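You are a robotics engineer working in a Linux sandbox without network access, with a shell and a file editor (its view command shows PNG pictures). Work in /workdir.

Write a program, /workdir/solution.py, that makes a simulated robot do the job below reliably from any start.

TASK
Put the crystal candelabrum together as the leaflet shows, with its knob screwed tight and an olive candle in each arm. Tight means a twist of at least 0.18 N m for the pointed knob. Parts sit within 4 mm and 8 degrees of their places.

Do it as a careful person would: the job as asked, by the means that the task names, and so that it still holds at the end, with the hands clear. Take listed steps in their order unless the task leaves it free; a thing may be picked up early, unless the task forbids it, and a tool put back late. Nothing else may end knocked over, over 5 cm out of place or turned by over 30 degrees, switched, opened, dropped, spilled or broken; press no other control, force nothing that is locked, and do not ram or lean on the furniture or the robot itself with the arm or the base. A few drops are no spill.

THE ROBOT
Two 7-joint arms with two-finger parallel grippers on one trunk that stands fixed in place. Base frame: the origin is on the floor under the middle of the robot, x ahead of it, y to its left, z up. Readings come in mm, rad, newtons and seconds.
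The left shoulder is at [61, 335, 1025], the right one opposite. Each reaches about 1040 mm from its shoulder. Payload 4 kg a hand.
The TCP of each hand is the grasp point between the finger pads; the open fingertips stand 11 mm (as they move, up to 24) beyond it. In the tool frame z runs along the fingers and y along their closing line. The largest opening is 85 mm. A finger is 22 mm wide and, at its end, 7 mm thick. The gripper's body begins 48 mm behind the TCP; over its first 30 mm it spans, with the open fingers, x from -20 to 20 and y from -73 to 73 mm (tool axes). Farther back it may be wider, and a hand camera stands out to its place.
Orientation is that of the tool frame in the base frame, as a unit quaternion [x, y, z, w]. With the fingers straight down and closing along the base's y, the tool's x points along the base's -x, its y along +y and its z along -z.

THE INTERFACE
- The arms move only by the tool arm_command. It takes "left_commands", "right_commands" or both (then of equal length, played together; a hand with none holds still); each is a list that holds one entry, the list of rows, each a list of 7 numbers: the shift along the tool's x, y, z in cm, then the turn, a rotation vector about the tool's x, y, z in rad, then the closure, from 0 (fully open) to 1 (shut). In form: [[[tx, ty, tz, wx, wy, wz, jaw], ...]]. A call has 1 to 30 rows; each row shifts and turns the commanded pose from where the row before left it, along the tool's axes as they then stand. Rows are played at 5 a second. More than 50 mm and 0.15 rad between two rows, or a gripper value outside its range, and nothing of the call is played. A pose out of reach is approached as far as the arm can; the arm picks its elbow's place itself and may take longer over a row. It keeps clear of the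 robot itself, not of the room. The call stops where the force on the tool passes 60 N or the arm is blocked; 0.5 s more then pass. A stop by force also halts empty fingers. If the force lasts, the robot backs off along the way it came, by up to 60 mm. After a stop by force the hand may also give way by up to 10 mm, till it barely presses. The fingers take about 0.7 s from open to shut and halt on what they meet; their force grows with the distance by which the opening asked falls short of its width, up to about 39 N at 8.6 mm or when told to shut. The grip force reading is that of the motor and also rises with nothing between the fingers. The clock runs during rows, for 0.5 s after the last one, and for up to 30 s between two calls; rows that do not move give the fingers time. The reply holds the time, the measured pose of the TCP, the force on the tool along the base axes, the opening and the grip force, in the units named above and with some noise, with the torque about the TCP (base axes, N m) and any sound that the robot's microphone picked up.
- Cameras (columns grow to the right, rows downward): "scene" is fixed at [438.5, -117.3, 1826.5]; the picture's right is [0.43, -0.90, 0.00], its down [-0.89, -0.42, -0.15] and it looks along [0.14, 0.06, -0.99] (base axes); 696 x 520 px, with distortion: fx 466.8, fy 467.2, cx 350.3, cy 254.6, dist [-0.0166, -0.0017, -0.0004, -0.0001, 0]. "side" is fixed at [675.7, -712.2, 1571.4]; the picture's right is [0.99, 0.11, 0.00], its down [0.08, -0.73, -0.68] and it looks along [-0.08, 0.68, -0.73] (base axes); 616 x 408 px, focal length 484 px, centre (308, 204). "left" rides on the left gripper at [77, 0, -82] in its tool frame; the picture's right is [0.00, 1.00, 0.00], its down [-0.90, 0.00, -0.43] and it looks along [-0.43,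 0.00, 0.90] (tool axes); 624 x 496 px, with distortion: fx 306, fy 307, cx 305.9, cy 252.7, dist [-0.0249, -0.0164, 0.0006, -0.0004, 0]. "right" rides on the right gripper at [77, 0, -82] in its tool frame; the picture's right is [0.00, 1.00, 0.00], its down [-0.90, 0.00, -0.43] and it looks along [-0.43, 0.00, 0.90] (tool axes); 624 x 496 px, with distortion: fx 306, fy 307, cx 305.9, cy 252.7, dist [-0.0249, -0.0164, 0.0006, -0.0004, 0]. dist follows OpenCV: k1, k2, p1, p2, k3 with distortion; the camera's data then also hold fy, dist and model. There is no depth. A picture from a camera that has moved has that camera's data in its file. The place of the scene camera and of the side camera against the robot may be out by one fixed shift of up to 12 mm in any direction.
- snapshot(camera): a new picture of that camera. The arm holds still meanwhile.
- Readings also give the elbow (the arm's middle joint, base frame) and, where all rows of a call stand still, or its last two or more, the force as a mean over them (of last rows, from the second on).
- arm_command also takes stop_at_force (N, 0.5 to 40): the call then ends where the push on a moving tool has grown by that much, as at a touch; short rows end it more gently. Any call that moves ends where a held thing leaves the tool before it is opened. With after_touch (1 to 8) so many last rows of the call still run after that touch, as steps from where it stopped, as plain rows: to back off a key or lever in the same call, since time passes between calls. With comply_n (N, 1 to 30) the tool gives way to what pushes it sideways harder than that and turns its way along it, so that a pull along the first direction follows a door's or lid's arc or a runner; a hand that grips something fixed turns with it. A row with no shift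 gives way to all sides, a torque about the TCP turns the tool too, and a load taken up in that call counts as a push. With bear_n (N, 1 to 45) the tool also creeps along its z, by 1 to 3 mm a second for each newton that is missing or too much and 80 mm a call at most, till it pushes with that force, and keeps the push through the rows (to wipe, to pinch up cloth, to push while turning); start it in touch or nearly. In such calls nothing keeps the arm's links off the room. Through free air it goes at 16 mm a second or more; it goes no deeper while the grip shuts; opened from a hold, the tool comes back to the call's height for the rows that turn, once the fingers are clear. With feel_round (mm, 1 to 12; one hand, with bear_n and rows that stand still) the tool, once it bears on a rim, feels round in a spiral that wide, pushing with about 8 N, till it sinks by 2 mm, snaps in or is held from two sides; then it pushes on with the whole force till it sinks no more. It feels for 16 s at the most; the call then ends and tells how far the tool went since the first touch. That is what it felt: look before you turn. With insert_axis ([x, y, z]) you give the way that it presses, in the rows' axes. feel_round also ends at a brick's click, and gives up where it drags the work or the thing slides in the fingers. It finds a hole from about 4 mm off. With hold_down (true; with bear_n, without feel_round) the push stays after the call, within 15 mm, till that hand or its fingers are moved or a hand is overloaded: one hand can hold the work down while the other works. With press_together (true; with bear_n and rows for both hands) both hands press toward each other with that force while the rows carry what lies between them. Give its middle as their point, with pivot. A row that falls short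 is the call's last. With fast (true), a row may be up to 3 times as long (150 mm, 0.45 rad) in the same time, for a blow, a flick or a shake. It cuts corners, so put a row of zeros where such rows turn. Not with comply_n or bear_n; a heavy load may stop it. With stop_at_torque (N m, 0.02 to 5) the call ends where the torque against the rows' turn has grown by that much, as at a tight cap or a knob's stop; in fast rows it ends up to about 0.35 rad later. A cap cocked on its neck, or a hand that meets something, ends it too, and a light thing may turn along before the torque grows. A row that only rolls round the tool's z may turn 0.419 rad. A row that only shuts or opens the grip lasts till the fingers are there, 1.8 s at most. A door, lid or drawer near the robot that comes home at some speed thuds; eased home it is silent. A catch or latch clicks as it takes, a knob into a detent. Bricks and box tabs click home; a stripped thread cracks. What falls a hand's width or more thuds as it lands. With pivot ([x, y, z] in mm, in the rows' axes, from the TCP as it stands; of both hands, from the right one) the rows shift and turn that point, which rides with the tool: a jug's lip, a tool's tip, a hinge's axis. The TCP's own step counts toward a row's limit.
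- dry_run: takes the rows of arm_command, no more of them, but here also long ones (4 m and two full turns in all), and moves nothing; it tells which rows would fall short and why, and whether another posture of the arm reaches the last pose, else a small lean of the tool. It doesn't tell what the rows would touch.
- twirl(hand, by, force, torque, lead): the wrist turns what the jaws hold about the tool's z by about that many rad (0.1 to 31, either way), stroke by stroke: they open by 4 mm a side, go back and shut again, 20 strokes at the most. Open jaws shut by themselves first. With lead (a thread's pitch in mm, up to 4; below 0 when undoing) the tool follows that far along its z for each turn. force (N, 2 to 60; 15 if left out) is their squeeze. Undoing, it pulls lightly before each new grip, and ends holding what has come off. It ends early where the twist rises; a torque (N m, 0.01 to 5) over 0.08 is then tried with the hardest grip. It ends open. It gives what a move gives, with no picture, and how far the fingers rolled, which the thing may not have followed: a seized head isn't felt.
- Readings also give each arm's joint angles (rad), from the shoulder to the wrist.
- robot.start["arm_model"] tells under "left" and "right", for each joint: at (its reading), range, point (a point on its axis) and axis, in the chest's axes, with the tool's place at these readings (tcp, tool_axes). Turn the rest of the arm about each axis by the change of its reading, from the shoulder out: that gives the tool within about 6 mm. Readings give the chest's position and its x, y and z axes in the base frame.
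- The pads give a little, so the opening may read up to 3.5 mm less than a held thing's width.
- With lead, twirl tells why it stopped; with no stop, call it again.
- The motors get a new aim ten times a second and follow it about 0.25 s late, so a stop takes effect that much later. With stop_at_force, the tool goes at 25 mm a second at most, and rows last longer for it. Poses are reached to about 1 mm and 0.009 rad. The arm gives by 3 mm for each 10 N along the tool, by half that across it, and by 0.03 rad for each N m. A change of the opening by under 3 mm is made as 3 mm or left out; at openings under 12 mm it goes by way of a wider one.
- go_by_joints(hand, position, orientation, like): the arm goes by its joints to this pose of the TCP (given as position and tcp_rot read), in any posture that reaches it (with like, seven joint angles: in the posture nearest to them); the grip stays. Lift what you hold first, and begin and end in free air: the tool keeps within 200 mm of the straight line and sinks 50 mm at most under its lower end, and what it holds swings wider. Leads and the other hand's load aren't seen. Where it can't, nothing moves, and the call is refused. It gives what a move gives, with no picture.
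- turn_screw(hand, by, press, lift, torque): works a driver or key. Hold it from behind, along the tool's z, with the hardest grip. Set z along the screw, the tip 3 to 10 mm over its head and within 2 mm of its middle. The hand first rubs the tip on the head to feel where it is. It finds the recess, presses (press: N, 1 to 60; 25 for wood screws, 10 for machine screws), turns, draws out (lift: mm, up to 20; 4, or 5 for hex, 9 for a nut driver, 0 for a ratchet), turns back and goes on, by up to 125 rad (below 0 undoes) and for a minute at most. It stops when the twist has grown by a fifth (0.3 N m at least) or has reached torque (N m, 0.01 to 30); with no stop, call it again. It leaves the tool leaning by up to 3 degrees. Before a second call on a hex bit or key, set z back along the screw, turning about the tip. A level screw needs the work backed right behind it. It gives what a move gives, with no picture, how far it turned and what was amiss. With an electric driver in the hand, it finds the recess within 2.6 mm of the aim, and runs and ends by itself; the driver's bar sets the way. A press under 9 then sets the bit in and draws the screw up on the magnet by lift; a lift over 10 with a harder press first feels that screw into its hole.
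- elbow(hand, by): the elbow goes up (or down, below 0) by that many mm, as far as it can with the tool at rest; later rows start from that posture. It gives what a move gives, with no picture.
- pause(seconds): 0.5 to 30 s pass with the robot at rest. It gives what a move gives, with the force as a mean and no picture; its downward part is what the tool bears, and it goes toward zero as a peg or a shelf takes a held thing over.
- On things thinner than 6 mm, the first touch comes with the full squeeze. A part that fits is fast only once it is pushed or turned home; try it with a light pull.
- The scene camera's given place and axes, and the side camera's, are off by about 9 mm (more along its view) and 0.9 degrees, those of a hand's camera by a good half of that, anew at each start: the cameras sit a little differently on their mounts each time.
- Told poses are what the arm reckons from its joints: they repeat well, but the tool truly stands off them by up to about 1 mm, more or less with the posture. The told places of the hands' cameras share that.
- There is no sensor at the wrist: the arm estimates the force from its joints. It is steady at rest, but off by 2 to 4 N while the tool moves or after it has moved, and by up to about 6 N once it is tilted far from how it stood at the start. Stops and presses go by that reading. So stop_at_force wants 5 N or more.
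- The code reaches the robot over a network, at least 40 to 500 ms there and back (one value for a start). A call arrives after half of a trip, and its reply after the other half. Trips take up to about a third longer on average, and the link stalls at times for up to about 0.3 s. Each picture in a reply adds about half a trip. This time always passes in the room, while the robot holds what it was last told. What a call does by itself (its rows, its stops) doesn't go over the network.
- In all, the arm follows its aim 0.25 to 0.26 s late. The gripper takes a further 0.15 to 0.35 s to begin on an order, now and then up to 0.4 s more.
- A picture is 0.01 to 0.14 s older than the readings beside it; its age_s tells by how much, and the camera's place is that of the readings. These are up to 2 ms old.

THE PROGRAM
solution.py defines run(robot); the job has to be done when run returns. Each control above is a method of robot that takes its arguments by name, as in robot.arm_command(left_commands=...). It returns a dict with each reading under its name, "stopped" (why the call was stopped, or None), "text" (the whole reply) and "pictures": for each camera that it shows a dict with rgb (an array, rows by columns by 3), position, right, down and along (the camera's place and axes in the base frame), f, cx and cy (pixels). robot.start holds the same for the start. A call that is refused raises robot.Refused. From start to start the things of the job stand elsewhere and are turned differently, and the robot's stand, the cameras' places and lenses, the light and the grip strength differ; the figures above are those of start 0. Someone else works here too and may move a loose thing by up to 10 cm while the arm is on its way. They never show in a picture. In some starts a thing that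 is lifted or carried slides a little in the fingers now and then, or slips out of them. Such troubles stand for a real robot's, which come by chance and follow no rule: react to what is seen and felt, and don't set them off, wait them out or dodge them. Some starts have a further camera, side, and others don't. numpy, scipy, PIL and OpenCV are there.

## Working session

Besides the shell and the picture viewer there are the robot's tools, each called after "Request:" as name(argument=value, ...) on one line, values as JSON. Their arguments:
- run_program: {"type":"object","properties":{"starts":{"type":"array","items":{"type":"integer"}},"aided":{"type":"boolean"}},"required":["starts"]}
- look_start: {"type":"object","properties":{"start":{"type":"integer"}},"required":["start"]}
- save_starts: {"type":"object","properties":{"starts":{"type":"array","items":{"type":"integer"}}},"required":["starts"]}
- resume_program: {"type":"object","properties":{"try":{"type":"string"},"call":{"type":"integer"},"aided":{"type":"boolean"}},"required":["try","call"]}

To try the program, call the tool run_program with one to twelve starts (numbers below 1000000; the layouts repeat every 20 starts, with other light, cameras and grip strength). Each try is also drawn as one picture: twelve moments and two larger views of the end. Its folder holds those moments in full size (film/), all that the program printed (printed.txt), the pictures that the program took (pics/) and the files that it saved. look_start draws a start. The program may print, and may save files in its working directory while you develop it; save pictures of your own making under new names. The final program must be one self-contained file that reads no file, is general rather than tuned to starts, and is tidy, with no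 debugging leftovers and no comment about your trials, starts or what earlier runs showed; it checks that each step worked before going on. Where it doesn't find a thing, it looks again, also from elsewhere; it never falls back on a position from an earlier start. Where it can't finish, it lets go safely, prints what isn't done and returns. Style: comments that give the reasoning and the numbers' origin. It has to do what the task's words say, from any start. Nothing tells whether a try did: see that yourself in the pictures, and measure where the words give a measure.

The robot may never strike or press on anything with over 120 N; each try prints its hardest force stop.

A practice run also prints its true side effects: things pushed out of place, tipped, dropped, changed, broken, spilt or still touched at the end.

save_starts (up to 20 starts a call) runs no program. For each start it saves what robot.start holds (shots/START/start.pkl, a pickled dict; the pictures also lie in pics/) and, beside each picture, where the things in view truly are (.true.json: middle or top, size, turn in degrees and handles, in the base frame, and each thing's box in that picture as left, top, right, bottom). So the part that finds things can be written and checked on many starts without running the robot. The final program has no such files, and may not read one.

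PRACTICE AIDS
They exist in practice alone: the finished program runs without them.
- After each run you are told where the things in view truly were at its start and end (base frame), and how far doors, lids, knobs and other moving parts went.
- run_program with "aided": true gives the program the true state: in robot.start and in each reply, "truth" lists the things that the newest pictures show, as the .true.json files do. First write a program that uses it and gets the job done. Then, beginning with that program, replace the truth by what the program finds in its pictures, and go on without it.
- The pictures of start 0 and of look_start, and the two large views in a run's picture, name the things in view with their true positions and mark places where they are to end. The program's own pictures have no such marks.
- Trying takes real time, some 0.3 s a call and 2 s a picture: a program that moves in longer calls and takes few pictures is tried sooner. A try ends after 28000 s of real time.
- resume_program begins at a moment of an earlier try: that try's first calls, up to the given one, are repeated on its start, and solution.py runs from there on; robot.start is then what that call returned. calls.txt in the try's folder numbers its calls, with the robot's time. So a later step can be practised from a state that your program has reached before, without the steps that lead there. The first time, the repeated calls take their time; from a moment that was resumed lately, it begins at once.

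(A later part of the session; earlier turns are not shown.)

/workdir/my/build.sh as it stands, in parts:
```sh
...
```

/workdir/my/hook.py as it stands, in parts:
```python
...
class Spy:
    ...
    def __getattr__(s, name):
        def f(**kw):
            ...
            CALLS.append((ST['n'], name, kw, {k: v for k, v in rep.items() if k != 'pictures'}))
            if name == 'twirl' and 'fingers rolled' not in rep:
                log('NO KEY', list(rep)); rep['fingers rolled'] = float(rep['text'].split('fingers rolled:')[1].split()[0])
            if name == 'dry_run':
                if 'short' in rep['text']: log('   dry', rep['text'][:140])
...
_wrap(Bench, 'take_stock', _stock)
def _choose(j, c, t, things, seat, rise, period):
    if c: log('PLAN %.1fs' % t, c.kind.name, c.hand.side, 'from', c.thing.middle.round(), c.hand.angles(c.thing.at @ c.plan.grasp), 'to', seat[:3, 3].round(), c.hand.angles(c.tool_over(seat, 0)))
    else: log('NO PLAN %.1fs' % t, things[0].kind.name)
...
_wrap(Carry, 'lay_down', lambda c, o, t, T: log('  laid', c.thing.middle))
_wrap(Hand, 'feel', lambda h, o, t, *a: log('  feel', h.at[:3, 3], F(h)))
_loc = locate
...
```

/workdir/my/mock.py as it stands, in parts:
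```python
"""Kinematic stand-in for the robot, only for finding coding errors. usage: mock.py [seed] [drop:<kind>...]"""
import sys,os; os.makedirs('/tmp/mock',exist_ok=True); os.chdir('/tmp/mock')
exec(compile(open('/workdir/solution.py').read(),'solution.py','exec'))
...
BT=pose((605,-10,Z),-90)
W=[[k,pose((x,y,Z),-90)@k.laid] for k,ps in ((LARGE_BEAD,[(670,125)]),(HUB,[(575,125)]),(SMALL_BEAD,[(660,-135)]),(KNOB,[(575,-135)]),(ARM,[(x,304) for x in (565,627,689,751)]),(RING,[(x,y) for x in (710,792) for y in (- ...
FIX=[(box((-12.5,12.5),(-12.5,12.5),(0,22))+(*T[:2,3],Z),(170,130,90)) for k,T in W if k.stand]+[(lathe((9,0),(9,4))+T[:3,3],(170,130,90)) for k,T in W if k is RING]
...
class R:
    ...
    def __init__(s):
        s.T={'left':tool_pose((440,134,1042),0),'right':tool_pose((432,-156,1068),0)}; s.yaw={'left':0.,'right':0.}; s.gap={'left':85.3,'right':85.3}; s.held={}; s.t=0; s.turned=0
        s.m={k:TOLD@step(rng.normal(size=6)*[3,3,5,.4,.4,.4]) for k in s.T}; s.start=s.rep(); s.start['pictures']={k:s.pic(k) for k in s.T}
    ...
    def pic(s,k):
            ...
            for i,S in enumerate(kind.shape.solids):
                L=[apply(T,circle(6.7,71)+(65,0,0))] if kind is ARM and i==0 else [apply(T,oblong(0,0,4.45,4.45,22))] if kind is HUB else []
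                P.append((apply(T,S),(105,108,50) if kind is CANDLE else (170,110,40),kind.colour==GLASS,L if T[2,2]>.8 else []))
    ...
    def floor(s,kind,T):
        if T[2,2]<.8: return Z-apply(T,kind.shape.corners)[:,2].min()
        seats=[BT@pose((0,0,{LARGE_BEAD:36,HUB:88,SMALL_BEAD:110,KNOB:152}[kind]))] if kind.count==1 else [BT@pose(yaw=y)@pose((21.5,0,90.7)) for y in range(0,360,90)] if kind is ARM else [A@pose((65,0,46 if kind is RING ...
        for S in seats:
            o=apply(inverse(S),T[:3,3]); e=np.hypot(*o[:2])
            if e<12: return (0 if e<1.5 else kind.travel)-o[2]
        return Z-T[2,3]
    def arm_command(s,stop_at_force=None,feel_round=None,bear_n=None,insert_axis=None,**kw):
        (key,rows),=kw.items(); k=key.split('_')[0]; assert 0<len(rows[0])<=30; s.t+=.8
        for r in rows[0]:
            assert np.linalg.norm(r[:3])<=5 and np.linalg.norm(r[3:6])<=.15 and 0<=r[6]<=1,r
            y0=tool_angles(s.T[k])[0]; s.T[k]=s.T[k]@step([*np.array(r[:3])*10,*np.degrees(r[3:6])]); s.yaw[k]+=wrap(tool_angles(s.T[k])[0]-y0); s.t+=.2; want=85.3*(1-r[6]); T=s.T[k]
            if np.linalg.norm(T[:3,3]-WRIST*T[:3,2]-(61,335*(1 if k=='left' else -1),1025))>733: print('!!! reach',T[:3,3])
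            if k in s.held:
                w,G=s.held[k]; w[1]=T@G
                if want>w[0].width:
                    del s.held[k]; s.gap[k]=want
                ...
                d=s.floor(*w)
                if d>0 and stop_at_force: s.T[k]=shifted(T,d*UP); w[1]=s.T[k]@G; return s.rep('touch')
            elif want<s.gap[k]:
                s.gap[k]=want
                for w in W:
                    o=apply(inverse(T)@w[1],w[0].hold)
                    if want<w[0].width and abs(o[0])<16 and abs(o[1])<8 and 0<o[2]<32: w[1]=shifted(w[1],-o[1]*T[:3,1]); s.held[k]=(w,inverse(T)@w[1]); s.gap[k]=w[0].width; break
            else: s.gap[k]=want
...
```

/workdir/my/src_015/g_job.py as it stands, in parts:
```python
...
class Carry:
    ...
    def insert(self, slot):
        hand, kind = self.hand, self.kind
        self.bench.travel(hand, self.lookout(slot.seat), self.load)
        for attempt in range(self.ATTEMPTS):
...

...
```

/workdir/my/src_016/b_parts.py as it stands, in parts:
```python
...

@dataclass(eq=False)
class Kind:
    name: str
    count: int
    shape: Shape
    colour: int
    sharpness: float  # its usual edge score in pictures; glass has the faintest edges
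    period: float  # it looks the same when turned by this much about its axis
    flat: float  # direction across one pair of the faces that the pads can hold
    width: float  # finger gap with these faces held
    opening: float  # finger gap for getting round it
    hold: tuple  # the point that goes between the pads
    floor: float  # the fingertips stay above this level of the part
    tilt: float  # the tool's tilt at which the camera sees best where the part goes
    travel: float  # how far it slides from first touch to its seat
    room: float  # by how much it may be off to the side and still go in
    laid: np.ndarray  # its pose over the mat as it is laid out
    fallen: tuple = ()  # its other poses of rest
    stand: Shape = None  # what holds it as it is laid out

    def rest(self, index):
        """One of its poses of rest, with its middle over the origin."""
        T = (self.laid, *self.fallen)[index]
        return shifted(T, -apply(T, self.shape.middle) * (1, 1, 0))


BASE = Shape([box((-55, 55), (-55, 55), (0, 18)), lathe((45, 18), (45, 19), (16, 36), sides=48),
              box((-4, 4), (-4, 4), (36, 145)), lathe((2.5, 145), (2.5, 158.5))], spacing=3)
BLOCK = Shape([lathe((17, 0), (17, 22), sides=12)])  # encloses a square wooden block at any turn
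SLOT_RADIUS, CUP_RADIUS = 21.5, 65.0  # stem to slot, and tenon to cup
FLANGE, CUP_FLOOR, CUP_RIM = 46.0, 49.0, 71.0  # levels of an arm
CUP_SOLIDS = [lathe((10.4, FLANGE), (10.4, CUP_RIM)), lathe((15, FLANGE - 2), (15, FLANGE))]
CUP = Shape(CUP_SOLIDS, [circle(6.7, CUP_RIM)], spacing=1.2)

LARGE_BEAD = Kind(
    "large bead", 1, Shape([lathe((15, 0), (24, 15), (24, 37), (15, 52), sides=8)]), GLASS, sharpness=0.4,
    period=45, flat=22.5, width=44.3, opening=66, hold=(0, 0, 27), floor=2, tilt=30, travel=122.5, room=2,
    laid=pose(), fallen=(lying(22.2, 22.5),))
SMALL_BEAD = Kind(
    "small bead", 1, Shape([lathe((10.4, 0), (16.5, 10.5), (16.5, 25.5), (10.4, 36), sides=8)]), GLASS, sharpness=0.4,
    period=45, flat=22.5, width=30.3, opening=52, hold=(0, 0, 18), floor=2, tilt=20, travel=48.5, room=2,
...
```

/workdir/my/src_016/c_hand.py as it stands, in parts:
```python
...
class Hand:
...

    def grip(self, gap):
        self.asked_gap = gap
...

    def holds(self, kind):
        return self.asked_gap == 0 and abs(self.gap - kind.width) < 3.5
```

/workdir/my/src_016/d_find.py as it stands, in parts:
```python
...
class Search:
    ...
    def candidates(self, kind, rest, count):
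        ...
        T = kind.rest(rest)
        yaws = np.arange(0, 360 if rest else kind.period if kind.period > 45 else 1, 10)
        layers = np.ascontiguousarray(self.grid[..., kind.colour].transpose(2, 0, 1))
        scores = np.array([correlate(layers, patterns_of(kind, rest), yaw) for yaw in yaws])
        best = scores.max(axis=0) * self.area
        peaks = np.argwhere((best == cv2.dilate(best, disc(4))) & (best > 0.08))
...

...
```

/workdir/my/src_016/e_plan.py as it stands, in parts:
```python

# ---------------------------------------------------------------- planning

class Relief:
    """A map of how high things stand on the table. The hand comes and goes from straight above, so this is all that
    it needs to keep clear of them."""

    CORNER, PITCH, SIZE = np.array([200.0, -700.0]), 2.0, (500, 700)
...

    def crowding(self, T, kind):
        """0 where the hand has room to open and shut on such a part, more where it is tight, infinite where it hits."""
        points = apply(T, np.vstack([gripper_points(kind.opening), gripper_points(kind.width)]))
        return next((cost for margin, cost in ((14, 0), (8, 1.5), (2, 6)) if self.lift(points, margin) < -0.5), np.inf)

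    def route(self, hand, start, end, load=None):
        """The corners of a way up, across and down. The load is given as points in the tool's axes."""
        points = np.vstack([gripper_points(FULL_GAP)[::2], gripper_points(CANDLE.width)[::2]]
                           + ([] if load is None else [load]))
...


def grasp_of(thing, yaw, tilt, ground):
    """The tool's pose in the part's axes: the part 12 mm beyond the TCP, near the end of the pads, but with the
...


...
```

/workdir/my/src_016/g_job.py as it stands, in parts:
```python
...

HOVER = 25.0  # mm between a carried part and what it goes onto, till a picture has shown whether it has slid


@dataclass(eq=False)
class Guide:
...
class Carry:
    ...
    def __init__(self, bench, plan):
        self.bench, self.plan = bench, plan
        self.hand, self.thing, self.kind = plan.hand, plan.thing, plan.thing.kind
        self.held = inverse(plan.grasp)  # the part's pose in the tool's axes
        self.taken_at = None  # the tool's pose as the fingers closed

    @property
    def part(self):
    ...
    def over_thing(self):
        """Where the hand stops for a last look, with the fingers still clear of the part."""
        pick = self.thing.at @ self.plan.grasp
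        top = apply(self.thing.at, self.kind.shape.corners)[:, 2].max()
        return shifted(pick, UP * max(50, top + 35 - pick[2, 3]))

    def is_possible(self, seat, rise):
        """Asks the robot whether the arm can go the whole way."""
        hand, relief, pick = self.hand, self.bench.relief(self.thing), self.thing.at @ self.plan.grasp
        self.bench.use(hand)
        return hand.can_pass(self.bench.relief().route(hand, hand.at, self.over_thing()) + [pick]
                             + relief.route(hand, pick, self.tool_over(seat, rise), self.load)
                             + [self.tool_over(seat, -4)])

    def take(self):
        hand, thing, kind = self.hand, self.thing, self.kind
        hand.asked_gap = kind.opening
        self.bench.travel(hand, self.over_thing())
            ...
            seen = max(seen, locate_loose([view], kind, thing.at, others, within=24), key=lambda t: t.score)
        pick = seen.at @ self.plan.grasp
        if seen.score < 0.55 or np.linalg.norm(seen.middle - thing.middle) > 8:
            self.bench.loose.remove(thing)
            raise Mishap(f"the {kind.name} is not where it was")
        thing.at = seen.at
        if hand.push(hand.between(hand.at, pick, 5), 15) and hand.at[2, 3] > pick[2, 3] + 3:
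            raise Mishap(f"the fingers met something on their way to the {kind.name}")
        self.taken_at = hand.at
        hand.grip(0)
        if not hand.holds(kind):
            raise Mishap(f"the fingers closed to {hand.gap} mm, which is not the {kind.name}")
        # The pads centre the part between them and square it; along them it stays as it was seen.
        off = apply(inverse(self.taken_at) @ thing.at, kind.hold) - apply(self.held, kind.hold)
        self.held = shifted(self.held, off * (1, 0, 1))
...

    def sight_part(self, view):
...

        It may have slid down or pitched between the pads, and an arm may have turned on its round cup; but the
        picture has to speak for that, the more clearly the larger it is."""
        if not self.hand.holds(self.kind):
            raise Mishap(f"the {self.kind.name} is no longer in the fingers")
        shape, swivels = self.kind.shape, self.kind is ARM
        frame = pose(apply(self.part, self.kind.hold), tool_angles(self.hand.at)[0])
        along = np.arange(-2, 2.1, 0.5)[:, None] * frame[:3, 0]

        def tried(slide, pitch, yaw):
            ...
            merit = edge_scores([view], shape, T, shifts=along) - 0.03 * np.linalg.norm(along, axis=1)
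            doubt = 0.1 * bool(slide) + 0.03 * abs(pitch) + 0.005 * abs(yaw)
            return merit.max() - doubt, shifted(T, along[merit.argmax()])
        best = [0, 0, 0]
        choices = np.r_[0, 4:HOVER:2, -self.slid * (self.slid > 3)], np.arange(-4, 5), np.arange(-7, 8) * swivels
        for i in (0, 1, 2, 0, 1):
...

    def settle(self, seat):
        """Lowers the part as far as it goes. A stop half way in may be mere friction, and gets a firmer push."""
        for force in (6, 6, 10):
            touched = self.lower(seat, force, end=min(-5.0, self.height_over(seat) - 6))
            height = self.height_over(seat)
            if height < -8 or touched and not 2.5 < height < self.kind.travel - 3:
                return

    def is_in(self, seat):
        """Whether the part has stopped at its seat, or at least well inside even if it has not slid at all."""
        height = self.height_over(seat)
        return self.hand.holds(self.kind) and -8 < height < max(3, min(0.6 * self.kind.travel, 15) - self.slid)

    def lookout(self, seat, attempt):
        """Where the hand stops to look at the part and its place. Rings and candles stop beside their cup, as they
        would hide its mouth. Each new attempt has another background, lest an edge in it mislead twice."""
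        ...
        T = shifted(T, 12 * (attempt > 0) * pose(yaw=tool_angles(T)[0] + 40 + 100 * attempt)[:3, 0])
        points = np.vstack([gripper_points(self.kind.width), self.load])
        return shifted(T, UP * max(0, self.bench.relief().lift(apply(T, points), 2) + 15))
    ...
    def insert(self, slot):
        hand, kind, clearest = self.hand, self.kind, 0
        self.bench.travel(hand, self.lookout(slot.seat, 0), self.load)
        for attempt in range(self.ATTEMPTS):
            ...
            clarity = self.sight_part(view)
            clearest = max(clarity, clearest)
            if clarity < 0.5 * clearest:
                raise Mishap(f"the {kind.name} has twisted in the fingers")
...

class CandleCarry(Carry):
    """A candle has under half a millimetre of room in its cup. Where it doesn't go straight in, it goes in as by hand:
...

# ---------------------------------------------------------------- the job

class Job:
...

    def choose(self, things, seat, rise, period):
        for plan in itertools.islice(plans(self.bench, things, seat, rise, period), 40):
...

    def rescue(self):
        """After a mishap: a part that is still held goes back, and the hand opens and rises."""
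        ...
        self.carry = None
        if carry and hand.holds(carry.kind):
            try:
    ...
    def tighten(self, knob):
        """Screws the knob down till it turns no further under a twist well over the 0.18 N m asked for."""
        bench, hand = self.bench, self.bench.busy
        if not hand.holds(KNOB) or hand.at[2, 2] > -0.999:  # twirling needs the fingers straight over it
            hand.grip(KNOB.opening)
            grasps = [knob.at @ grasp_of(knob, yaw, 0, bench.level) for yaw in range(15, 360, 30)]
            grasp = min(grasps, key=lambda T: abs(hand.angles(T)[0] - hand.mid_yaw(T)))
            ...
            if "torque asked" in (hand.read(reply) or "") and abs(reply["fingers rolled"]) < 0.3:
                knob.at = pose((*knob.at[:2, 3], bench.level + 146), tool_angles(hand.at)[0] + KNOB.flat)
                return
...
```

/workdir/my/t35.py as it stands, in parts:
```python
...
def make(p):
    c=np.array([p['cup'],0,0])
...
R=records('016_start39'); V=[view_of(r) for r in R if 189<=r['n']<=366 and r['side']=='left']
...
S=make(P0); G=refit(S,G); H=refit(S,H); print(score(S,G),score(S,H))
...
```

```bash
cd /workdir; cat > my/t37.py <<'EOF'
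exec(open('/workdir/my/t35.py').read().split("S=make(P0); G=")[0].replace("lathe((p['cr'],p['fl']),(p['cr'],p['rim']))","lathe((p['cb'],p['fl']),(p['cr'],p['rim']))"))
P={'t0': -4.3, 't1': 4.3, 'tw': 2.3, 'tb': 0., 'h0': -4.6, 'h1': 4.9, 'hw': 4.1, 'hb': 19.3, 'ht': 26, 'cup': 65.5, 'r': 3.4, 'x0': 0.5, 'z0': 24.4, 'x1': 14.9, 'z1': 29.5, 'x2': 22.3, 'z2': 25.6, 'x3': 40, 'z3': 11.4, 'x4': 54.7, 'z4': 11.7, 'x5': 65.2, 'z5': 21.8, 'cr': 9.5, 'cb':10,'fr': 15.1, 'bore': 6.8, 'rim': 71.0, 'fl': 46.0}
for it in range(3):
    S=make(P); G=refit(S,G); H=refit(S,H); best=score(S,G)+2*score(S,H); print(it,score(S,G),score(S,H))
    for k in P:
        if k in ('rim','hb'): continue
        f=[]
        for d in (-.4,.4):
            S=make(P|{k:P[k]+d}); f.append(score(S,G)+2*score(S,H))
        den=f[0]-2*best+f[1]; d=np.clip(.2*(f[0]-f[1])/den,-.5,.5) if den<0 else .3*np.sign(f[1]-f[0]); P[k]+=d
        S=make(P); best=score(S,G)+2*score(S,H)
    print({k:round(float(v),1) for k,v in P.items()},flush=True)
for k in ('cr','cb'): print(k,[(d,round(score(make(P|{k:d}),G),3),round(score(make(P|{k:d}),H),3)) for d in (8.5,9,9.5,10,10.5,11)])
EOF
time python3 my/t37.py
```

```text
0 0.6603624674500355 0.6858594198079865
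{'t0': -4.5, 't1': 4.2, 'tw': 2.3, 'tb': 0.1, 'h0': -4.2, 'h1': 5.1, 'hw': 4.1, 'hb': 19.3, 'ht': 25.9, 'cup': 65.6, 'r': 3.4, 'x0': 0.5, 'z0': 24.4, 'x1': 14.5, 'z1': 29.5, 'x2': 22.3, 'z2': 25.7, 'x3': 40.0, 'z3': 11.6, 'x4': 54.8, 'z4': 11.6, 'x5': 65.3, 'z5': 21.9, 'cr': 9.4, 'cb': 10.5, 'fr': 15.1, 'bore': 6.8, 'rim': 71.0, 'fl': 45.5}
1 0.6786777513371651 0.6856410744658256
{'t0': -4.2, 't1': 4.3, 'tw': 2.3, 'tb': 0.2, 'h0': -4.2, 'h1': 5.2, 'hw': 4.1, 'hb': 19.3, 'ht': 25.7, 'cup': 65.7, 'r': 3.4, 'x0': 1.0, 'z0': 24.1, 'x1': 14.5, 'z1': 29.6, 'x2': 22.3, 'z2': 25.7, 'x3': 40.0, 'z3': 11.5, 'x4': 54.8, 'z4': 11.4, 'x5': 65.2, 'z5': 22.0, 'cr': 9.4, 'cb': 11.0, 'fr': 14.9, 'bore': 6.8, 'rim': 71.0, 'fl': 45.0}
2 0.6898924513327573 0.6876637215692895
{'t0': -4.1, 't1': 4.4, 'tw': 2.3, 'tb': 0.2, 'h0': -4.1, 'h1': 5.3, 'hw': 4.1, 'hb': 19.3, 'ht': 25.7, 'cup': 65.8, 'r': 3.4, 'x0': 0.9, 'z0': 24.1, 'x1': 14.5, 'z1': 29.4, 'x2': 22.2, 'z2': 25.6, 'x3': 40.1, 'z3': 11.4, 'x4': 55.0, 'z4': 11.3, 'x5': 65.4, 'z5': 21.5, 'cr': 9.4, 'cb': 11.5, 'fr': 14.8, 'bore': 6.8, 'rim': 71.0, 'fl': 44.7}
cr [(8.5, np.float64(0.697), np.float64(0.628)), (9, np.float64(0.694), np.float64(0.682)), (9.5, np.float64(0.692), np.float64(0.689)), (10, np.float64(0.677), np.float64(0.677)), (10.5, np.float64(0.673), np.float64(0.631)), (11, np.float64(0.668), np.float64(0.605))]
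cb [(8.5, np.float64(0.68), np.float64(0.683)), (9, np.float64(0.683), np.float64(0.684)), (9.5, np.float64(0.686), np.float64(0.686)), (10, np.float64(0.689), np.float64(0.688)), (10.5, np.float64(0.69), np.float64(0.689)), (11, np.float64(0.692), np.float64(0.689))]
real	1m13.537s
user	1m13.225s
sys	0m0.363s
```

```bash
cd /workdir; cat my/ed.py; grep -ih "sound\|heard\|crack\|thud\|click" runs/016_*/log.txt | head; cat > /tmp/e1.py <<'EOF'
import sys; sys.path.insert(0,'/workdir/my')
from ed import edit
s=open('/workdir/src/b_parts.py').read()
a=s.index('@dataclass(eq=False)\nclass Kind:')
s=s[:a]+'''@dataclass(eq=False)
class Grip:
    """A way to hold a part between the pads."""
    point: tuple  # what goes between the pads
    width: float  # finger gap with the part held
    opening: float  # finger gap for getting round it
    flat: float = 0.0  # direction of the closing line about the part's axis
    period: float = 180.0  # there is a like one after each such turn
    floor: float = -np.inf  # the fingertips stay above this level of the part
    endwise: bool = False  # the closing line runs along the axis instead


@dataclass(eq=False)
class Kind:
    name: str
    count: int
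    shape: Shape
    colour: int
    sharpness: float  # its usual edge score in pictures; glass has the faintest edges
    period: float  # it looks the same when turned by this much about its axis
    tilt: float  # the tool's tilt at which the camera sees best where the part goes
    travel: float  # how far it slides from first touch to its seat
    room: float  # by how much it may be off to the side and still go in
    grip: Grip  # for putting it in
    laid: np.ndarray  # its pose over the mat as it is laid out
    fallen: tuple = ()  # its other poses of rest
    spare_grips: tuple = ()  # for getting it out of a tight spot
    stand: Shape = None  # what holds it as it is laid out

    def rest(self, index):
        """One of its poses of rest, with its middle over the origin."""
        T = (self.laid, *self.fallen)[index]
        return shifted(T, -apply(T, self.shape.middle) * (1, 1, 0))


BASE = Shape([box((-55, 55), (-55, 55), (0, 18)), lathe((45, 18), (45, 19), (16, 36), sides=48),
              box((-4, 4), (-4, 4), (36, 145)), lathe((2.5, 145), (2.5, 158.5))], spacing=3)
BLOCK = Shape([lathe((17, 0), (17, 22), sides=12)])  # encloses a square wooden block at any turn
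SLOT_RADIUS, CUP_RADIUS = 21.5, 65.6  # stem to slot, and tenon to cup
FLANGE, CUP_FLOOR, CUP_RIM = 46.0, 49.0, 71.0  # levels of an arm
CUP_SOLIDS = [lathe((10.4, FLANGE), (9.5, CUP_RIM)), lathe((15, FLANGE - 2.5), (15, FLANGE - 0.5))]
CUP = Shape(CUP_SOLIDS, [circle(6.8, CUP_RIM)], spacing=1.2)

LARGE_BEAD = Kind(
    "large bead", 1, Shape([lathe((15, 0), (24, 15), (24, 37), (15, 52), sides=8)]), GLASS, sharpness=0.4,
    period=45, tilt=30, travel=122.5, room=2, grip=Grip((0, 0, 27), 44.3, 66, flat=22.5, period=45, floor=2),
    laid=pose(), fallen=(lying(22.2, 22.5),), spare_grips=(Grip((0, 0, 26), 52, 64, endwise=True),))
SMALL_BEAD = Kind(
    "small bead", 1, Shape([lathe((10.4, 0), (16.5, 10.5), (16.5, 25.5), (10.4, 36), sides=8)]), GLASS, sharpness=0.4,
    period=45, tilt=20, travel=48.5, room=2, grip=Grip((0, 0, 18), 30.3, 52, flat=22.5, period=45, floor=2),
    laid=pose(), fallen=(lying(15.2, 22.5),), spare_grips=(Grip((0, 0, 18), 36, 48, endwise=True),))
HUB = Kind(
    "hub", 1, Shape([box((-29, 29), (-11, 11), (0, 22)), box((-11, 11), (-29, 29), (0, 22))],
                    [oblong(0, 0, 4.45, 4.45, 22)] + [oblong(s * SLOT_RADIUS, 0, 4.8, 2.7, 22) for s in (-1, 1)]
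                    + [oblong(0, s * SLOT_RADIUS, 2.7, 4.8, 22) for s in (-1, 1)], spacing=1.5), BRASS, sharpness=0.7,
    period=90, tilt=25, travel=70.5, room=1.5, grip=Grip((0, 0, 12), 58, 76, period=90, floor=2), laid=pose())
KNOB = Kind(
    "knob", 1, Shape([lathe((13.5, 0), (13.5, 16), (0.4, 36), sides=12)]), BRASS, sharpness=0.55,
    period=30, tilt=0, travel=6.5, room=1, grip=Grip((0, 0, 12), 26.2, 46, flat=15, period=30, floor=2.5),
    laid=pose(), fallen=(lying(13.0, 15), lying(19.8, 15, 123)),
    spare_grips=(Grip((0, 0, 8), 26.2, 35, flat=15, period=30),))
ARM = Kind(
    "arm", 4, Shape([solid + (CUP_RADIUS, 0, 0) for solid in CUP_SOLIDS]
                    + [box((-4.3, 4.3), (-2.3, 2.3), (0, 19.3)), box((-4.4, 5.1), (-4.1, 4.1), (19.3, 25.8))]
                    + tube([(0.8, 24.2), (14.5, 29.5), (22.2, 25.6), (40, 11.5), (54.8, 11.4), (65.2, 21.8),
                            (CUP_RADIUS, 41)], 3.4), [circle(6.8, CUP_RIM) + (CUP_RADIUS, 0, 0)]), BRASS, sharpness=0.7,
    period=360, tilt=10, travel=19.3, room=1.2, grip=Grip((CUP_RADIUS, 0, 58), 20.8, 42, floor=FLANGE + 2),
    laid=pose((0, 0, 3.2), pitch=2.7),  # it sags by the play of its tenon
    fallen=tuple(pose((0, 0, 3), pitch=5.5, roll=s * 67) for s in (-1, 1)),
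    spare_grips=(Grip((0, 0, 10), 8.6, 24),), stand=BLOCK)
RING = Kind(
    "ring", 4, Shape([lathe((16.6, 0), (24.3, 7.5), (24.3, 10), sides=12)], [circle(11.9, 10, 12)]), GLASS,
    sharpness=0.33, period=30, tilt=10, travel=CUP_RIM - FLANGE, room=1.5,
    grip=Grip((0, 0, 5), 47.2, 66, flat=15, period=30, floor=1.5), laid=pose())
CANDLE = Kind(
    "candle", 4, Shape([lathe((6.5, 0), (6.5, 108), (1.8, 125), sides=48), lathe((0.7, 125), (0.7, 131), sides=8)],
                       colour=OLIVE), OLIVE, sharpness=0.4,
    period=15, tilt=12, travel=CUP_RIM - CUP_FLOOR, room=1, grip=Grip((0, 0, 85), 12.9, 36, period=30, floor=30),
    laid=pose(), fallen=(lying(6.5),), spare_grips=tuple(Grip((0, 0, z), 12.9, 26, period=30) for z in (15, 55, 95)),
    stand=BLOCK)
KINDS = (LARGE_BEAD, HUB, SMALL_BEAD, KNOB, ARM, RING, CANDLE)  # in the leaflet's order
'''
open('/workdir/src/b_parts.py','w').write(s)
edit('src/c_hand.py',('''    def holds(self, kind):
        return self.asked_gap == 0 and abs(self.gap - kind.width) < 3.5''','''    def holds(self, grip):
        return self.asked_gap == 0 and abs(self.gap - grip.width) < 3.5'''),
 ('    def grip(self, gap):','    def set_gap(self, gap):'))
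edit('src/d_find.py',('''        yaws = np.arange(0, 360 if rest else kind.period if kind.period > 45 else 1, 10)
''','''        yaws = np.arange(0, 360 if rest else kind.period if kind.period > 45 else 1, 10)
        if rest and kind in (LARGE_BEAD, SMALL_BEAD):  # either end may be the top: take the one nearer to the robot
            yaws = np.arange(90, 270, 10)
'''))
s=open('/workdir/src/e_plan.py').read()
s=s.replace('''    def crowding(self, T, kind):
        """0 where the hand has room to open and shut on such a part, more where it is tight, infinite where it hits."""
        points = apply(T, np.vstack([gripper_points(kind.opening), gripper_points(kind.width)]))''','''    def crowding(self, T, grip):
        """0 where the hand has room to open and shut for the grip, more where it is tight, infinite where it hits."""
        points = apply(T, np.vstack([gripper_points(grip.opening), gripper_points(grip.width)]))''').replace('gripper_points(CANDLE.width)','gripper_points(CANDLE.grip.width)')
a=s.index('def grasp_of(')
s=s[:a]+'''def closing(grip, yaw, tilt):
    """The tool's pose in the part's axes, with the TCP on the grip's point."""
    return pose(grip.point, grip.flat + 90, roll=90 * grip.endwise) @ tool_pose((0, 0, 0), yaw, tilt)


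def grasp_of(at, grip, yaw, tilt, ground):
    """The tool's pose in the axes of a part at `at`: the part 12 mm beyond the TCP, near the end of the pads, but with
    the fingertips no lower than the grip allows and 1.5 mm over the ground at least."""
    tips = box((-11, 11), (-grip.width / 2 - 7, grip.width / 2 + 7), [fingertip(grip.width)])
    grasp = closing(grip, yaw, tilt) @ pose((0, 0, -12))
    grasp = shifted(grasp, UP * max(0, grip.floor - apply(grasp, tips)[:, 2].min()))
    return shifted(grasp, at[2, :3] * max(0, ground + 1.5 - apply(at @ grasp, tips)[:, 2].min()))


def is_upright(T):
    """Whether the fingers point downward, within 52 degrees, and stand side by side, within 15."""
    return T[2, 2] < -0.61 and abs(T[2, 1]) < 0.27


@dataclass(eq=False)
class Plan:
    hand: Hand
    thing: Thing
    grip: Grip
    grasp: np.ndarray  # the tool's pose in the part's axes
    turn: np.ndarray  # which of its like-looking turns the part gets at its place

    @property
    def pick(self):
        return self.thing.at @ self.grasp


def plans(bench, things, seat, fitting=True):
    """Ways to bring one of the things to the seat, the easiest first. If it is not for fitting, the seat is on the mat.

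    Each is a hand, a pair of the part's faces, a tilt about the closing line, and a turn by some periods."""
    kind = things[0].kind
    grips = (kind.grip,) + (() if fitting else kind.spare_grips)
    rise, turns = (kind.travel + HOVER, np.arange(0, 360, kind.period)) if fitting else (HOVER, [0])
    queue, order = [], itertools.count()
    relief = bench.relief(things[0] if len(things) == 1 else None)

    @cache
    def cost_at_seat(hand, grip, yaw, tilt):
        T = seat @ grasp_of(seat, grip, yaw, tilt, bench.level)
        cost = hand.strain(T) + hand.strain(shifted(T, rise * UP)) if is_upright(T) else np.inf
        if cost == np.inf:
            return cost
        lean = tool_angles(T)[1]
        if fitting and kind is CANDLE and lean > 22:  # the camera would see the candle end-on
            cost += 30
        if fitting and kind is KNOB and abs(lean) > 1:  # it would have to be taken anew for screwing
            cost += 6
        return cost + ((lean - kind.tilt) / 10) ** 2 + relief.crowding(T, grip)

    for thing, grip in itertools.product(things, grips):
        for yaw, tilt in itertools.product(np.arange(0, 360, grip.period), np.arange(-180, 180, 5)):
            if not is_upright(thing.at @ closing(grip, yaw, tilt)):
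                continue
            grasp = grasp_of(thing.at, grip, yaw, tilt, bench.level)
            pick = thing.at @ grasp
            for hand in bench.hands:
                cost = (hand.strain(pick) + hand.strain(shifted(pick, 100 * UP)) + 2 * (hand is not bench.busy)
                        + 10 * abs(pick[2, 1]) + 3 * (grip is not kind.grip))
                for turn in turns if cost < np.inf else ():
                    total = cost + cost_at_seat(hand, grip, (yaw + turn) % 360, tilt)
                    if total < np.inf:
                        plan = Plan(hand, thing, grip, grasp, pose(yaw=turn))
                        yaws = [hand.angles(T)[0] for T in (hand.at, pick, seat @ plan.turn @ grasp)]
                        heapq.heappush(queue, (total + np.abs(np.diff(yaws)).sum() / 150, next(order), False, plan))
    crowding = {}
    while queue:
        cost, _, complete, plan = heapq.heappop(queue)
        if complete:
            yield plan
            continue
        if id(plan.grasp) not in crowding:
            crowding[id(plan.grasp)] = bench.relief(plan.thing).crowding(plan.pick, plan.grip)
        if crowding[id(plan.grasp)] < np.inf:
            heapq.heappush(queue, (cost + crowding[id(plan.grasp)], next(order), True, plan))
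'''
s=s.replace('''planning

class Relief''','''planning

HOVER = 25.0  # mm between a carried part and what it goes onto, till a picture has shown whether it has slid


class Relief''')
open('/workdir/src/e_plan.py','w').write(s)

s=open('/workdir/src/g_job.py').read()
s=s.replace('''HOVER = 25.0  # mm between a carried part and what it goes onto, till a picture has shown whether it has slid


''','')
s=s.replace('hand.grip(','hand.set_gap(')
open('/workdir/src/g_job.py','w').write(s)
edit('src/g_job.py',
('self.hand, self.thing, self.kind = plan.hand, plan.thing, plan.thing.kind','self.hand, self.thing, self.kind, self.grip = plan.hand, plan.thing, plan.thing.kind, plan.grip'),
('''        pick = self.thing.at @ self.plan.grasp
        top = apply(self.thing.at, self.kind.shape.corners)[:, 2].max()
        return shifted(pick, UP * max(50, top + 35 - pick[2, 3]))''','''        top = apply(self.thing.at, self.kind.shape.corners)[:, 2].max()
        return shifted(self.plan.pick, UP * max(50, top + 35 - self.plan.pick[2, 3]))'''),
('''    def is_possible(self, seat, rise):''','''    def is_possible(self, seat):'''),
('self.bench.relief(self.thing), self.thing.at @ self.plan.grasp','self.bench.relief(self.thing), self.plan.pick'),
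('''relief.route(hand, pick, self.tool_over(seat, rise), self.load)
                             + [self.tool_over(seat, -4)])''','''relief.route(hand, pick, self.tool_over(seat, -4), self.load))'''),
('''        hand, thing, kind = self.hand, self.thing, self.kind
        hand.asked_gap = kind.opening''','''        hand, thing, kind, grip = self.hand, self.thing, self.kind, self.grip
        hand.asked_gap = grip.opening'''),
('''        pick = seen.at @ self.plan.grasp
''',''),
('''        thing.at = seen.at
''','''        thing.at = seen.at
        pick = self.plan.pick
'''),
('        if not hand.holds(kind):\n            raise Mishap(f"the fingers closed','        if not hand.holds(grip):\n            raise Mishap(f"the fingers closed'),
('thing.at, kind.hold) - apply(self.held, kind.hold)','thing.at, grip.point) - apply(self.held, grip.point)'),
('''        picture has to speak for that, the more clearly the larger it is."""
        if not self.hand.holds(self.kind):''','''        picture has to speak for that, the more clearly the larger it is. A slide of under 8 mm looks just like a
        shift along the pads; that is left to the first touch."""
        if not self.hand.holds(self.grip):'''),
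('apply(self.part, self.kind.hold)','apply(self.part, self.grip.point)'),
('doubt = 0.1 * bool(slide)','doubt = 0.15 * bool(slide)'),
('np.r_[0, 4:HOVER:2, -self.slid * (self.slid > 3)]','np.r_[0, 8:HOVER:2, -self.slid * (self.slid > 3)]'),
(('    def settle(self, seat):','    def lookout('),'''    def settle(self, seat):
        """Lowers the part as far as it goes. A stop well inside may be mere friction, and gets a firmer push.

        The arm gives by about a millimetre for each newton, so the way has to end far below the seat."""
        for force in (6, 6, 10):
            self.lower(seat, force, end=-14)
            if not 2.5 < self.height_over(seat) < self.kind.travel - 6:
                return

    def is_in(self, seat):
        """Whether the part has stopped at its seat, or at least well inside even if it has not slid at all."""
        height = self.height_over(seat)
        return self.hand.holds(self.grip) and -8 < height < max(3, min(0.6 * self.kind.travel, 15) - self.slid)

'''),
('gripper_points(self.kind.width), self.load','gripper_points(self.grip.width), self.load'),
('''        hand, kind, clearest = self.hand, self.kind, 0
''','''        hand, kind = self.hand, self.kind
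'''),
('''            clearest = max(clarity, clearest)
            if clarity < 0.5 * clearest:''','''            self.clearest = max(clarity, self.clearest)
            if clarity < 0.5 * self.clearest:'''),
('''        self.taken_at = None  # the tool's pose as the fingers closed
''','''        self.taken_at = None  # the tool's pose as the fingers closed
        self.clearest = 0.0  # the best edge score that the part has had in the fingers
'''),
('self.hand.set_gap(self.kind.opening)','self.hand.set_gap(self.grip.opening)'),
(('class CandleCarry(Carry):','# ---------------------------------------------------------------- the job'),'''class LeaningCarry(Carry):
    """For a part with under half a millimetre of room, which is finer than the arm moves. It goes in as by hand:
    leaning, so that the low edge of its foot dips into the mouth, slides up to the wall, and is straightened there."""

    LEAN = 8.0  # degrees; it would wedge at about 15

    def leaning(self, seat, toward, ahead, height, lean):
        """The tool's pose with the foot so far from the middle of the mouth and so high over it."""
        T = shifted(self.tool_over(seat, self.kind.travel + height), ahead * toward)
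        return about(apply(T, self.held[:3, 3]), step([0, 0, 0, *lean * np.cross(UP, toward)])) @ T

    def lean_in(self, seat, toward, sweep):
        """The foot sweeps from so many mm before the middle of the mouth to as many beyond it."""
        mouth, lean = self.kind.travel, self.LEAN
        if not self.approach(self.leaning(seat, toward, -sweep, 3, lean)):
            return
        self.lower(seat, 5, end=mouth - 10)
        touch = self.height_over(seat) - mouth
        self.hand.push([self.leaning(seat, toward, sweep * s, touch - 2 - 0.5 * s, lean)
                        for s in (-1, -0.6, -0.2, 0.2, 0.6, 1, 1)], 8)
        self.hand.push([self.leaning(seat, toward, sweep * s, touch - 6 + 3.5 * s, lean * s)
                        for s in (0.85, 0.7, 0.55, 0.4, 0.2, 0, 0)], 8)
        if self.height_over(seat) < mouth + touch - 3.5:
            self.settle(seat)


class CandleCarry(LeaningCarry):
    def enter(self, slot, attempt):
        if attempt % 4 == 0:  # the cup gives way a little, so a straight push mostly does
            super().enter(slot, attempt)
        else:
            self.lean_in(self.aim(slot.seat, attempt - 1), self.away, 1.2)


class ArmCarry(LeaningCarry):
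    def enter(self, slot, attempt):
        """An outer corner of the tenon leads, which keeps the arm's head off the small bead."""
        seat = self.aim(slot.seat, attempt)
        corners = [seat[:3, :3] @ (0.6, side, 0) for side in (-0.8, 0.8)]
        self.lean_in(seat, min(corners, key=lambda c: self.hand.extension(self.leaning(seat, c, 0, 0, self.LEAN))), 2.2)

    def is_in(self, seat):
        """Held so far from its tenon, an arm can swing aside instead of stopping the hand; a picture tells."""
        if not super().is_in(seat):
            return False
        shifts = lattice(*[(-1.5, 0, 1.5)] * 3).reshape(-1, 3)
        behind = [t.solid for t in self.bench.placed]
        return edge_scores([self.hand.look()], ARM.shape, self.part, behind, shifts).max() > 0.65 * self.clearest


'''),
(('    def choose(self','    def rescue('),'''    def choose(self, things, seat, fitting=True):
        for plan in itertools.islice(plans(self.bench, things, seat, fitting), 40):
            carry = {ARM: ArmCarry, CANDLE: CandleCarry}.get(plan.thing.kind, Carry)(self.bench, plan)
            if carry.is_possible(seat):
                return carry
        return None

    def open_places(self, thing, seat):
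        """Poses of rest on the open mat, nearest first, in which the part is easy to take for its seat."""
        bench, kind, relief = self.bench, thing.kind, self.bench.relief(thing)
        rest = kind.rest(np.argmax([T[2, :3] @ thing.at[2, :3] for T in (kind.laid, *kind.fallen)]))
        spots = lattice(*[np.arange(a + 50, b - 49, 35) for a, b in zip(bench.mat.min(0), bench.mat.max(0))])
        for spot in sorted(spots.reshape(-1, 2), key=lambda p: np.linalg.norm(p - thing.middle[:2])):
            for yaw in range(0, 360, 45):
                at = pose((*spot, bench.level), yaw) @ rest
                outline = apply(at, kind.shape.points) * (1, 1, 0) + (bench.level + 1) * UP
                if at[0, 2] < 0.1 and relief.lift(outline, 22) < 0:  # the hand will lean toward the part's top
                    plan = next(plans(bench, [Thing(kind, at)], seat), None)
                    if plan and relief.crowding(plan.pick, plan.grip) + plan.hand.strain(plan.pick) < 1:
                        yield at

    def rearrange(self, things, seat):
        """Moves a part that can't be taken as it lies to a place where it can."""
        for thing in things:
            if not thing.on_stand and any(plans(self.bench, [thing], thing.at, fitting=False)):
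                for at in itertools.islice(self.open_places(thing, seat), 25):
                    self.carry = self.choose([thing], at, fitting=False)
                    if self.carry:
                        self.carry.take()
                        self.carry.lay_down(at @ inverse(self.carry.held))
                        return

    def bring(self, slot):
        """Takes the handiest part of the slot's kind and seats it there."""
        things = [t for t in self.bench.loose if t.kind is slot.kind]
        if not things:
            raise Mishap(f"no loose {slot.kind.name} is to be seen")
        self.carry = self.choose(things, slot.seat)
        if not self.carry:
            self.rearrange(things, slot.seat)
            self.carry = self.choose(things, slot.seat)
        if not self.carry:
            raise Mishap(f"no {slot.kind.name} can be taken as it lies")
        self.carry.take()
        self.carry.insert(slot)

'''),
('hand.holds(carry.kind)','hand.holds(carry.grip)'),
('''        bench, hand = self.bench, self.bench.busy
        if not hand.holds(KNOB) or''','''        bench, hand, grip = self.bench, self.bench.busy, KNOB.grip
        if not hand.holds(grip) or'''),
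('hand.set_gap(KNOB.opening)','hand.set_gap(grip.opening)'),
('grasp_of(knob, yaw, 0, bench.level) for yaw in range(15, 360, 30)','grasp_of(knob.at, grip, yaw, 0, bench.level) for yaw in range(0, 360, 30)'),
('+ KNOB.flat)','+ grip.flat)'),
)
EOF
cd my && python3 /tmp/e1.py; cd ..; grep -n "kind\.\(hold\|width\|opening\|flat\|floor\)\|\.grip(" src/*.py my/hook.py my/mock.py | cut -c1-160
```

```text
def edit(p,*pairs):
    p='/workdir/'+p; s=open(p).read()
    for a,b in pairs:
        if isinstance(a,tuple):
            i=s.index(a[0]); j=s.index(a[1],i) if a[1] else len(s); s=s[:i]+b+s[j:]
        else:
            assert s.count(a)==1,(p,a,s.count(a)); s=s.replace(a,b)
    open(p,'w').write(s)
```

```bash
cd /workdir; cat > /tmp/e2.py <<'EOF'
import sys; sys.path.insert(0,'/workdir/my')
from ed import edit
edit('my/hook.py',('def _choose(j, c, t, things, seat, rise, period):','def _choose(j, c, t, things, seat, fitting=True):'),
("log('PLAN %.1fs' % t, c.kind.name,","log('PLAN %.1fs' % t, c.kind.name, '' if fitting else 'MOVE', c.grip.point,"),
("""            if name == 'twirl' and 'fingers rolled' not in rep:
                log('NO KEY', list(rep)); rep['fingers rolled'] = float(rep['text'].split('fingers rolled:')[1].split()[0])
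""",""),
("_wrap(Hand, 'feel',","""def _isin(c, o, t, seat):
    if hasattr(ST['view'], 'rec') and ST['view'].rec['n'] == ST['n']:
        note('isin', ('arm', c.part)); sh = lattice(*[(-1.5, 0, 1.5)] * 3).reshape(-1, 3)
        log('  is_in', o, 'ratio %.2f' % (edge_scores([ST['view']], ARM.shape, c.part, [t.solid for t in c.bench.placed], sh).max() / c.clearest))
_wrap(ArmCarry, 'is_in', _isin)
_li, _push = LeaningCarry.lean_in, Hand.push
def lean_in(c, seat, toward, sweep):
    def push(h, poses, force):
        o = _push(h, poses, force)
        if force == 8: log('    lean', o, apply(inverse(seat), c.part[:3, 3]), 'F', F(h) @ seat[:3, :3], 'gap', h.gap)
        return o
    Hand.push = push; log('   toward', toward @ seat[:3, :3])
    try: _li(c, seat, toward, sweep)
    finally: Hand.push = _push
LeaningCarry.lean_in = lean_in
_wrap(Hand, 'feel',"""))
edit('my/mock.py',
("s.held={}; s.t=0;","s.held={}; s.d={'left':0,'right':0}; s.inside=False; s.t=0;"),
("        if T[2,2]<.8: return Z-apply","        if T[2,2]<-.8: T=T@pose((0,0,kind.shape.corners[:,2].max()),roll=180)\n        if T[2,2]<.95: return Z-apply"),
("            if e<12: return (0 if e<1.5 else kind.travel)-o[2]","            if e<12: s.inside=o[2]<kind.travel and (s.inside or e<1.2); return (0 if s.inside else kind.travel)-o[2]"),
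("assert 0<len(rows[0])<=30; s.t+=.8","assert 0<len(rows[0])<=30; s.t+=.8; d0=s.d[k]"),
("            y0=tool_angles(s.T[k])[0]; s.T[k]","            s.T[k]=shifted(s.T[k],-s.d[k]*UP); s.d[k]=0; y0=tool_angles(s.T[k])[0]; s.T[k]"),
("w,G=s.held[k]; w[1]=T@G\n                if want>w[0].width:","w,G=s.held[k]; w[1]=T@G\n                if want>s.gap[k]:"),
("if d>0 and stop_at_force: s.T[k]=shifted(T,d*UP); w[1]=s.T[k]@G; return s.rep('touch')","""if d>0:
                    s.T[k]=shifted(T,d*UP); w[1]=s.T[k]@G; s.d[k]=d
                    if stop_at_force and 1.2*(d-d0)>stop_at_force: s.d[k]=0; return s.rep('touch')"""),
("""                for w in W:
                    o=apply(inverse(T)@w[1],w[0].hold)
                    if want<w[0].width and abs(o[0])<16 and abs(o[1])<8 and 0<o[2]<32: w[1]=shifted(w[1],-o[1]*T[:3,1]); s.held[k]=(w,inverse(T)@w[1]); s.gap[k]=w[0].width; break""",
"""                for w,g in [(w,g) for w in W for g in (w[0].grip,*w[0].spare_grips)]:
                    o=apply(inverse(T)@w[1],g.point)
                    if want<g.width and abs(o[0])<16 and abs(o[1])<8 and 0<o[2]<32 and g.endwise==(abs(T[:3,1]@w[1][:3,2])>.7): w[1]=shifted(w[1],-o[1]*T[:3,1]); s.held[k]=(w,inverse(T)@w[1]); s.gap[k]=g.width; break"""),
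("[(x,304) for x in","[(x,304.5) for x in"),("+(65,0,0)","+(65.6,0,0)"),("A@pose((65,0,","A@pose((65.6,0,"),
("os.makedirs('/tmp/mock',exist_ok=True); os.chdir('/tmp/mock')","D='/tmp/mock'+(sys.argv[1] if len(sys.argv)>1 else '0'); os.makedirs(D,exist_ok=True); os.chdir(D)"))
EOF
cd my && python3 /tmp/e2.py; cd ..; my/build.sh dev; (time python3 my/mock.py 1 drop:candle drop:arm drop:large_bead 2>&1 | uniq | head -30) > /tmp/m1.txt 2>&1 & (time python3 my/mock.py 2 drop:knob drop:ring drop:hub drop:small_bead 2>&1 | uniq | head -30) > /tmp/m2.txt 2>&1; wait; cat /tmp/m1.txt /tmp/m2.txt
```

```text
1642 solution.py
DROPPED large bead [667.  106.1 767.3] -94.52310693783473
large bead: the held thing left the tool
DROPPED arm [560.  195.9 758.2] 131.1693788140634
arm: the held thing left the tool
DROPPED candle [ 739.5 -150.9  751.4] -145.32473153636272
candle: the held thing left the tool
done: the candelabrum is together

real	0m54.329s
user	0m52.936s
sys	0m0.680s
DROPPED hub [560.  134.8 756.7] 0.0
hub: the held thing left the tool
DROPPED small bead [682.9 -84.7 760.2] -137.88746000359862
small bead: the held thing left the tool
DROPPED knob [ 638.3 -194.2  758.4] -19.70647085246753
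knob: the held thing left the tool
knob: no knob can be taken as it lies
stopped: gave up on the knob; not in place: 1 knob, 4 arm, 4 ring, 4 candle

real	0m57.420s
user	0m55.759s
sys	0m0.977s
```

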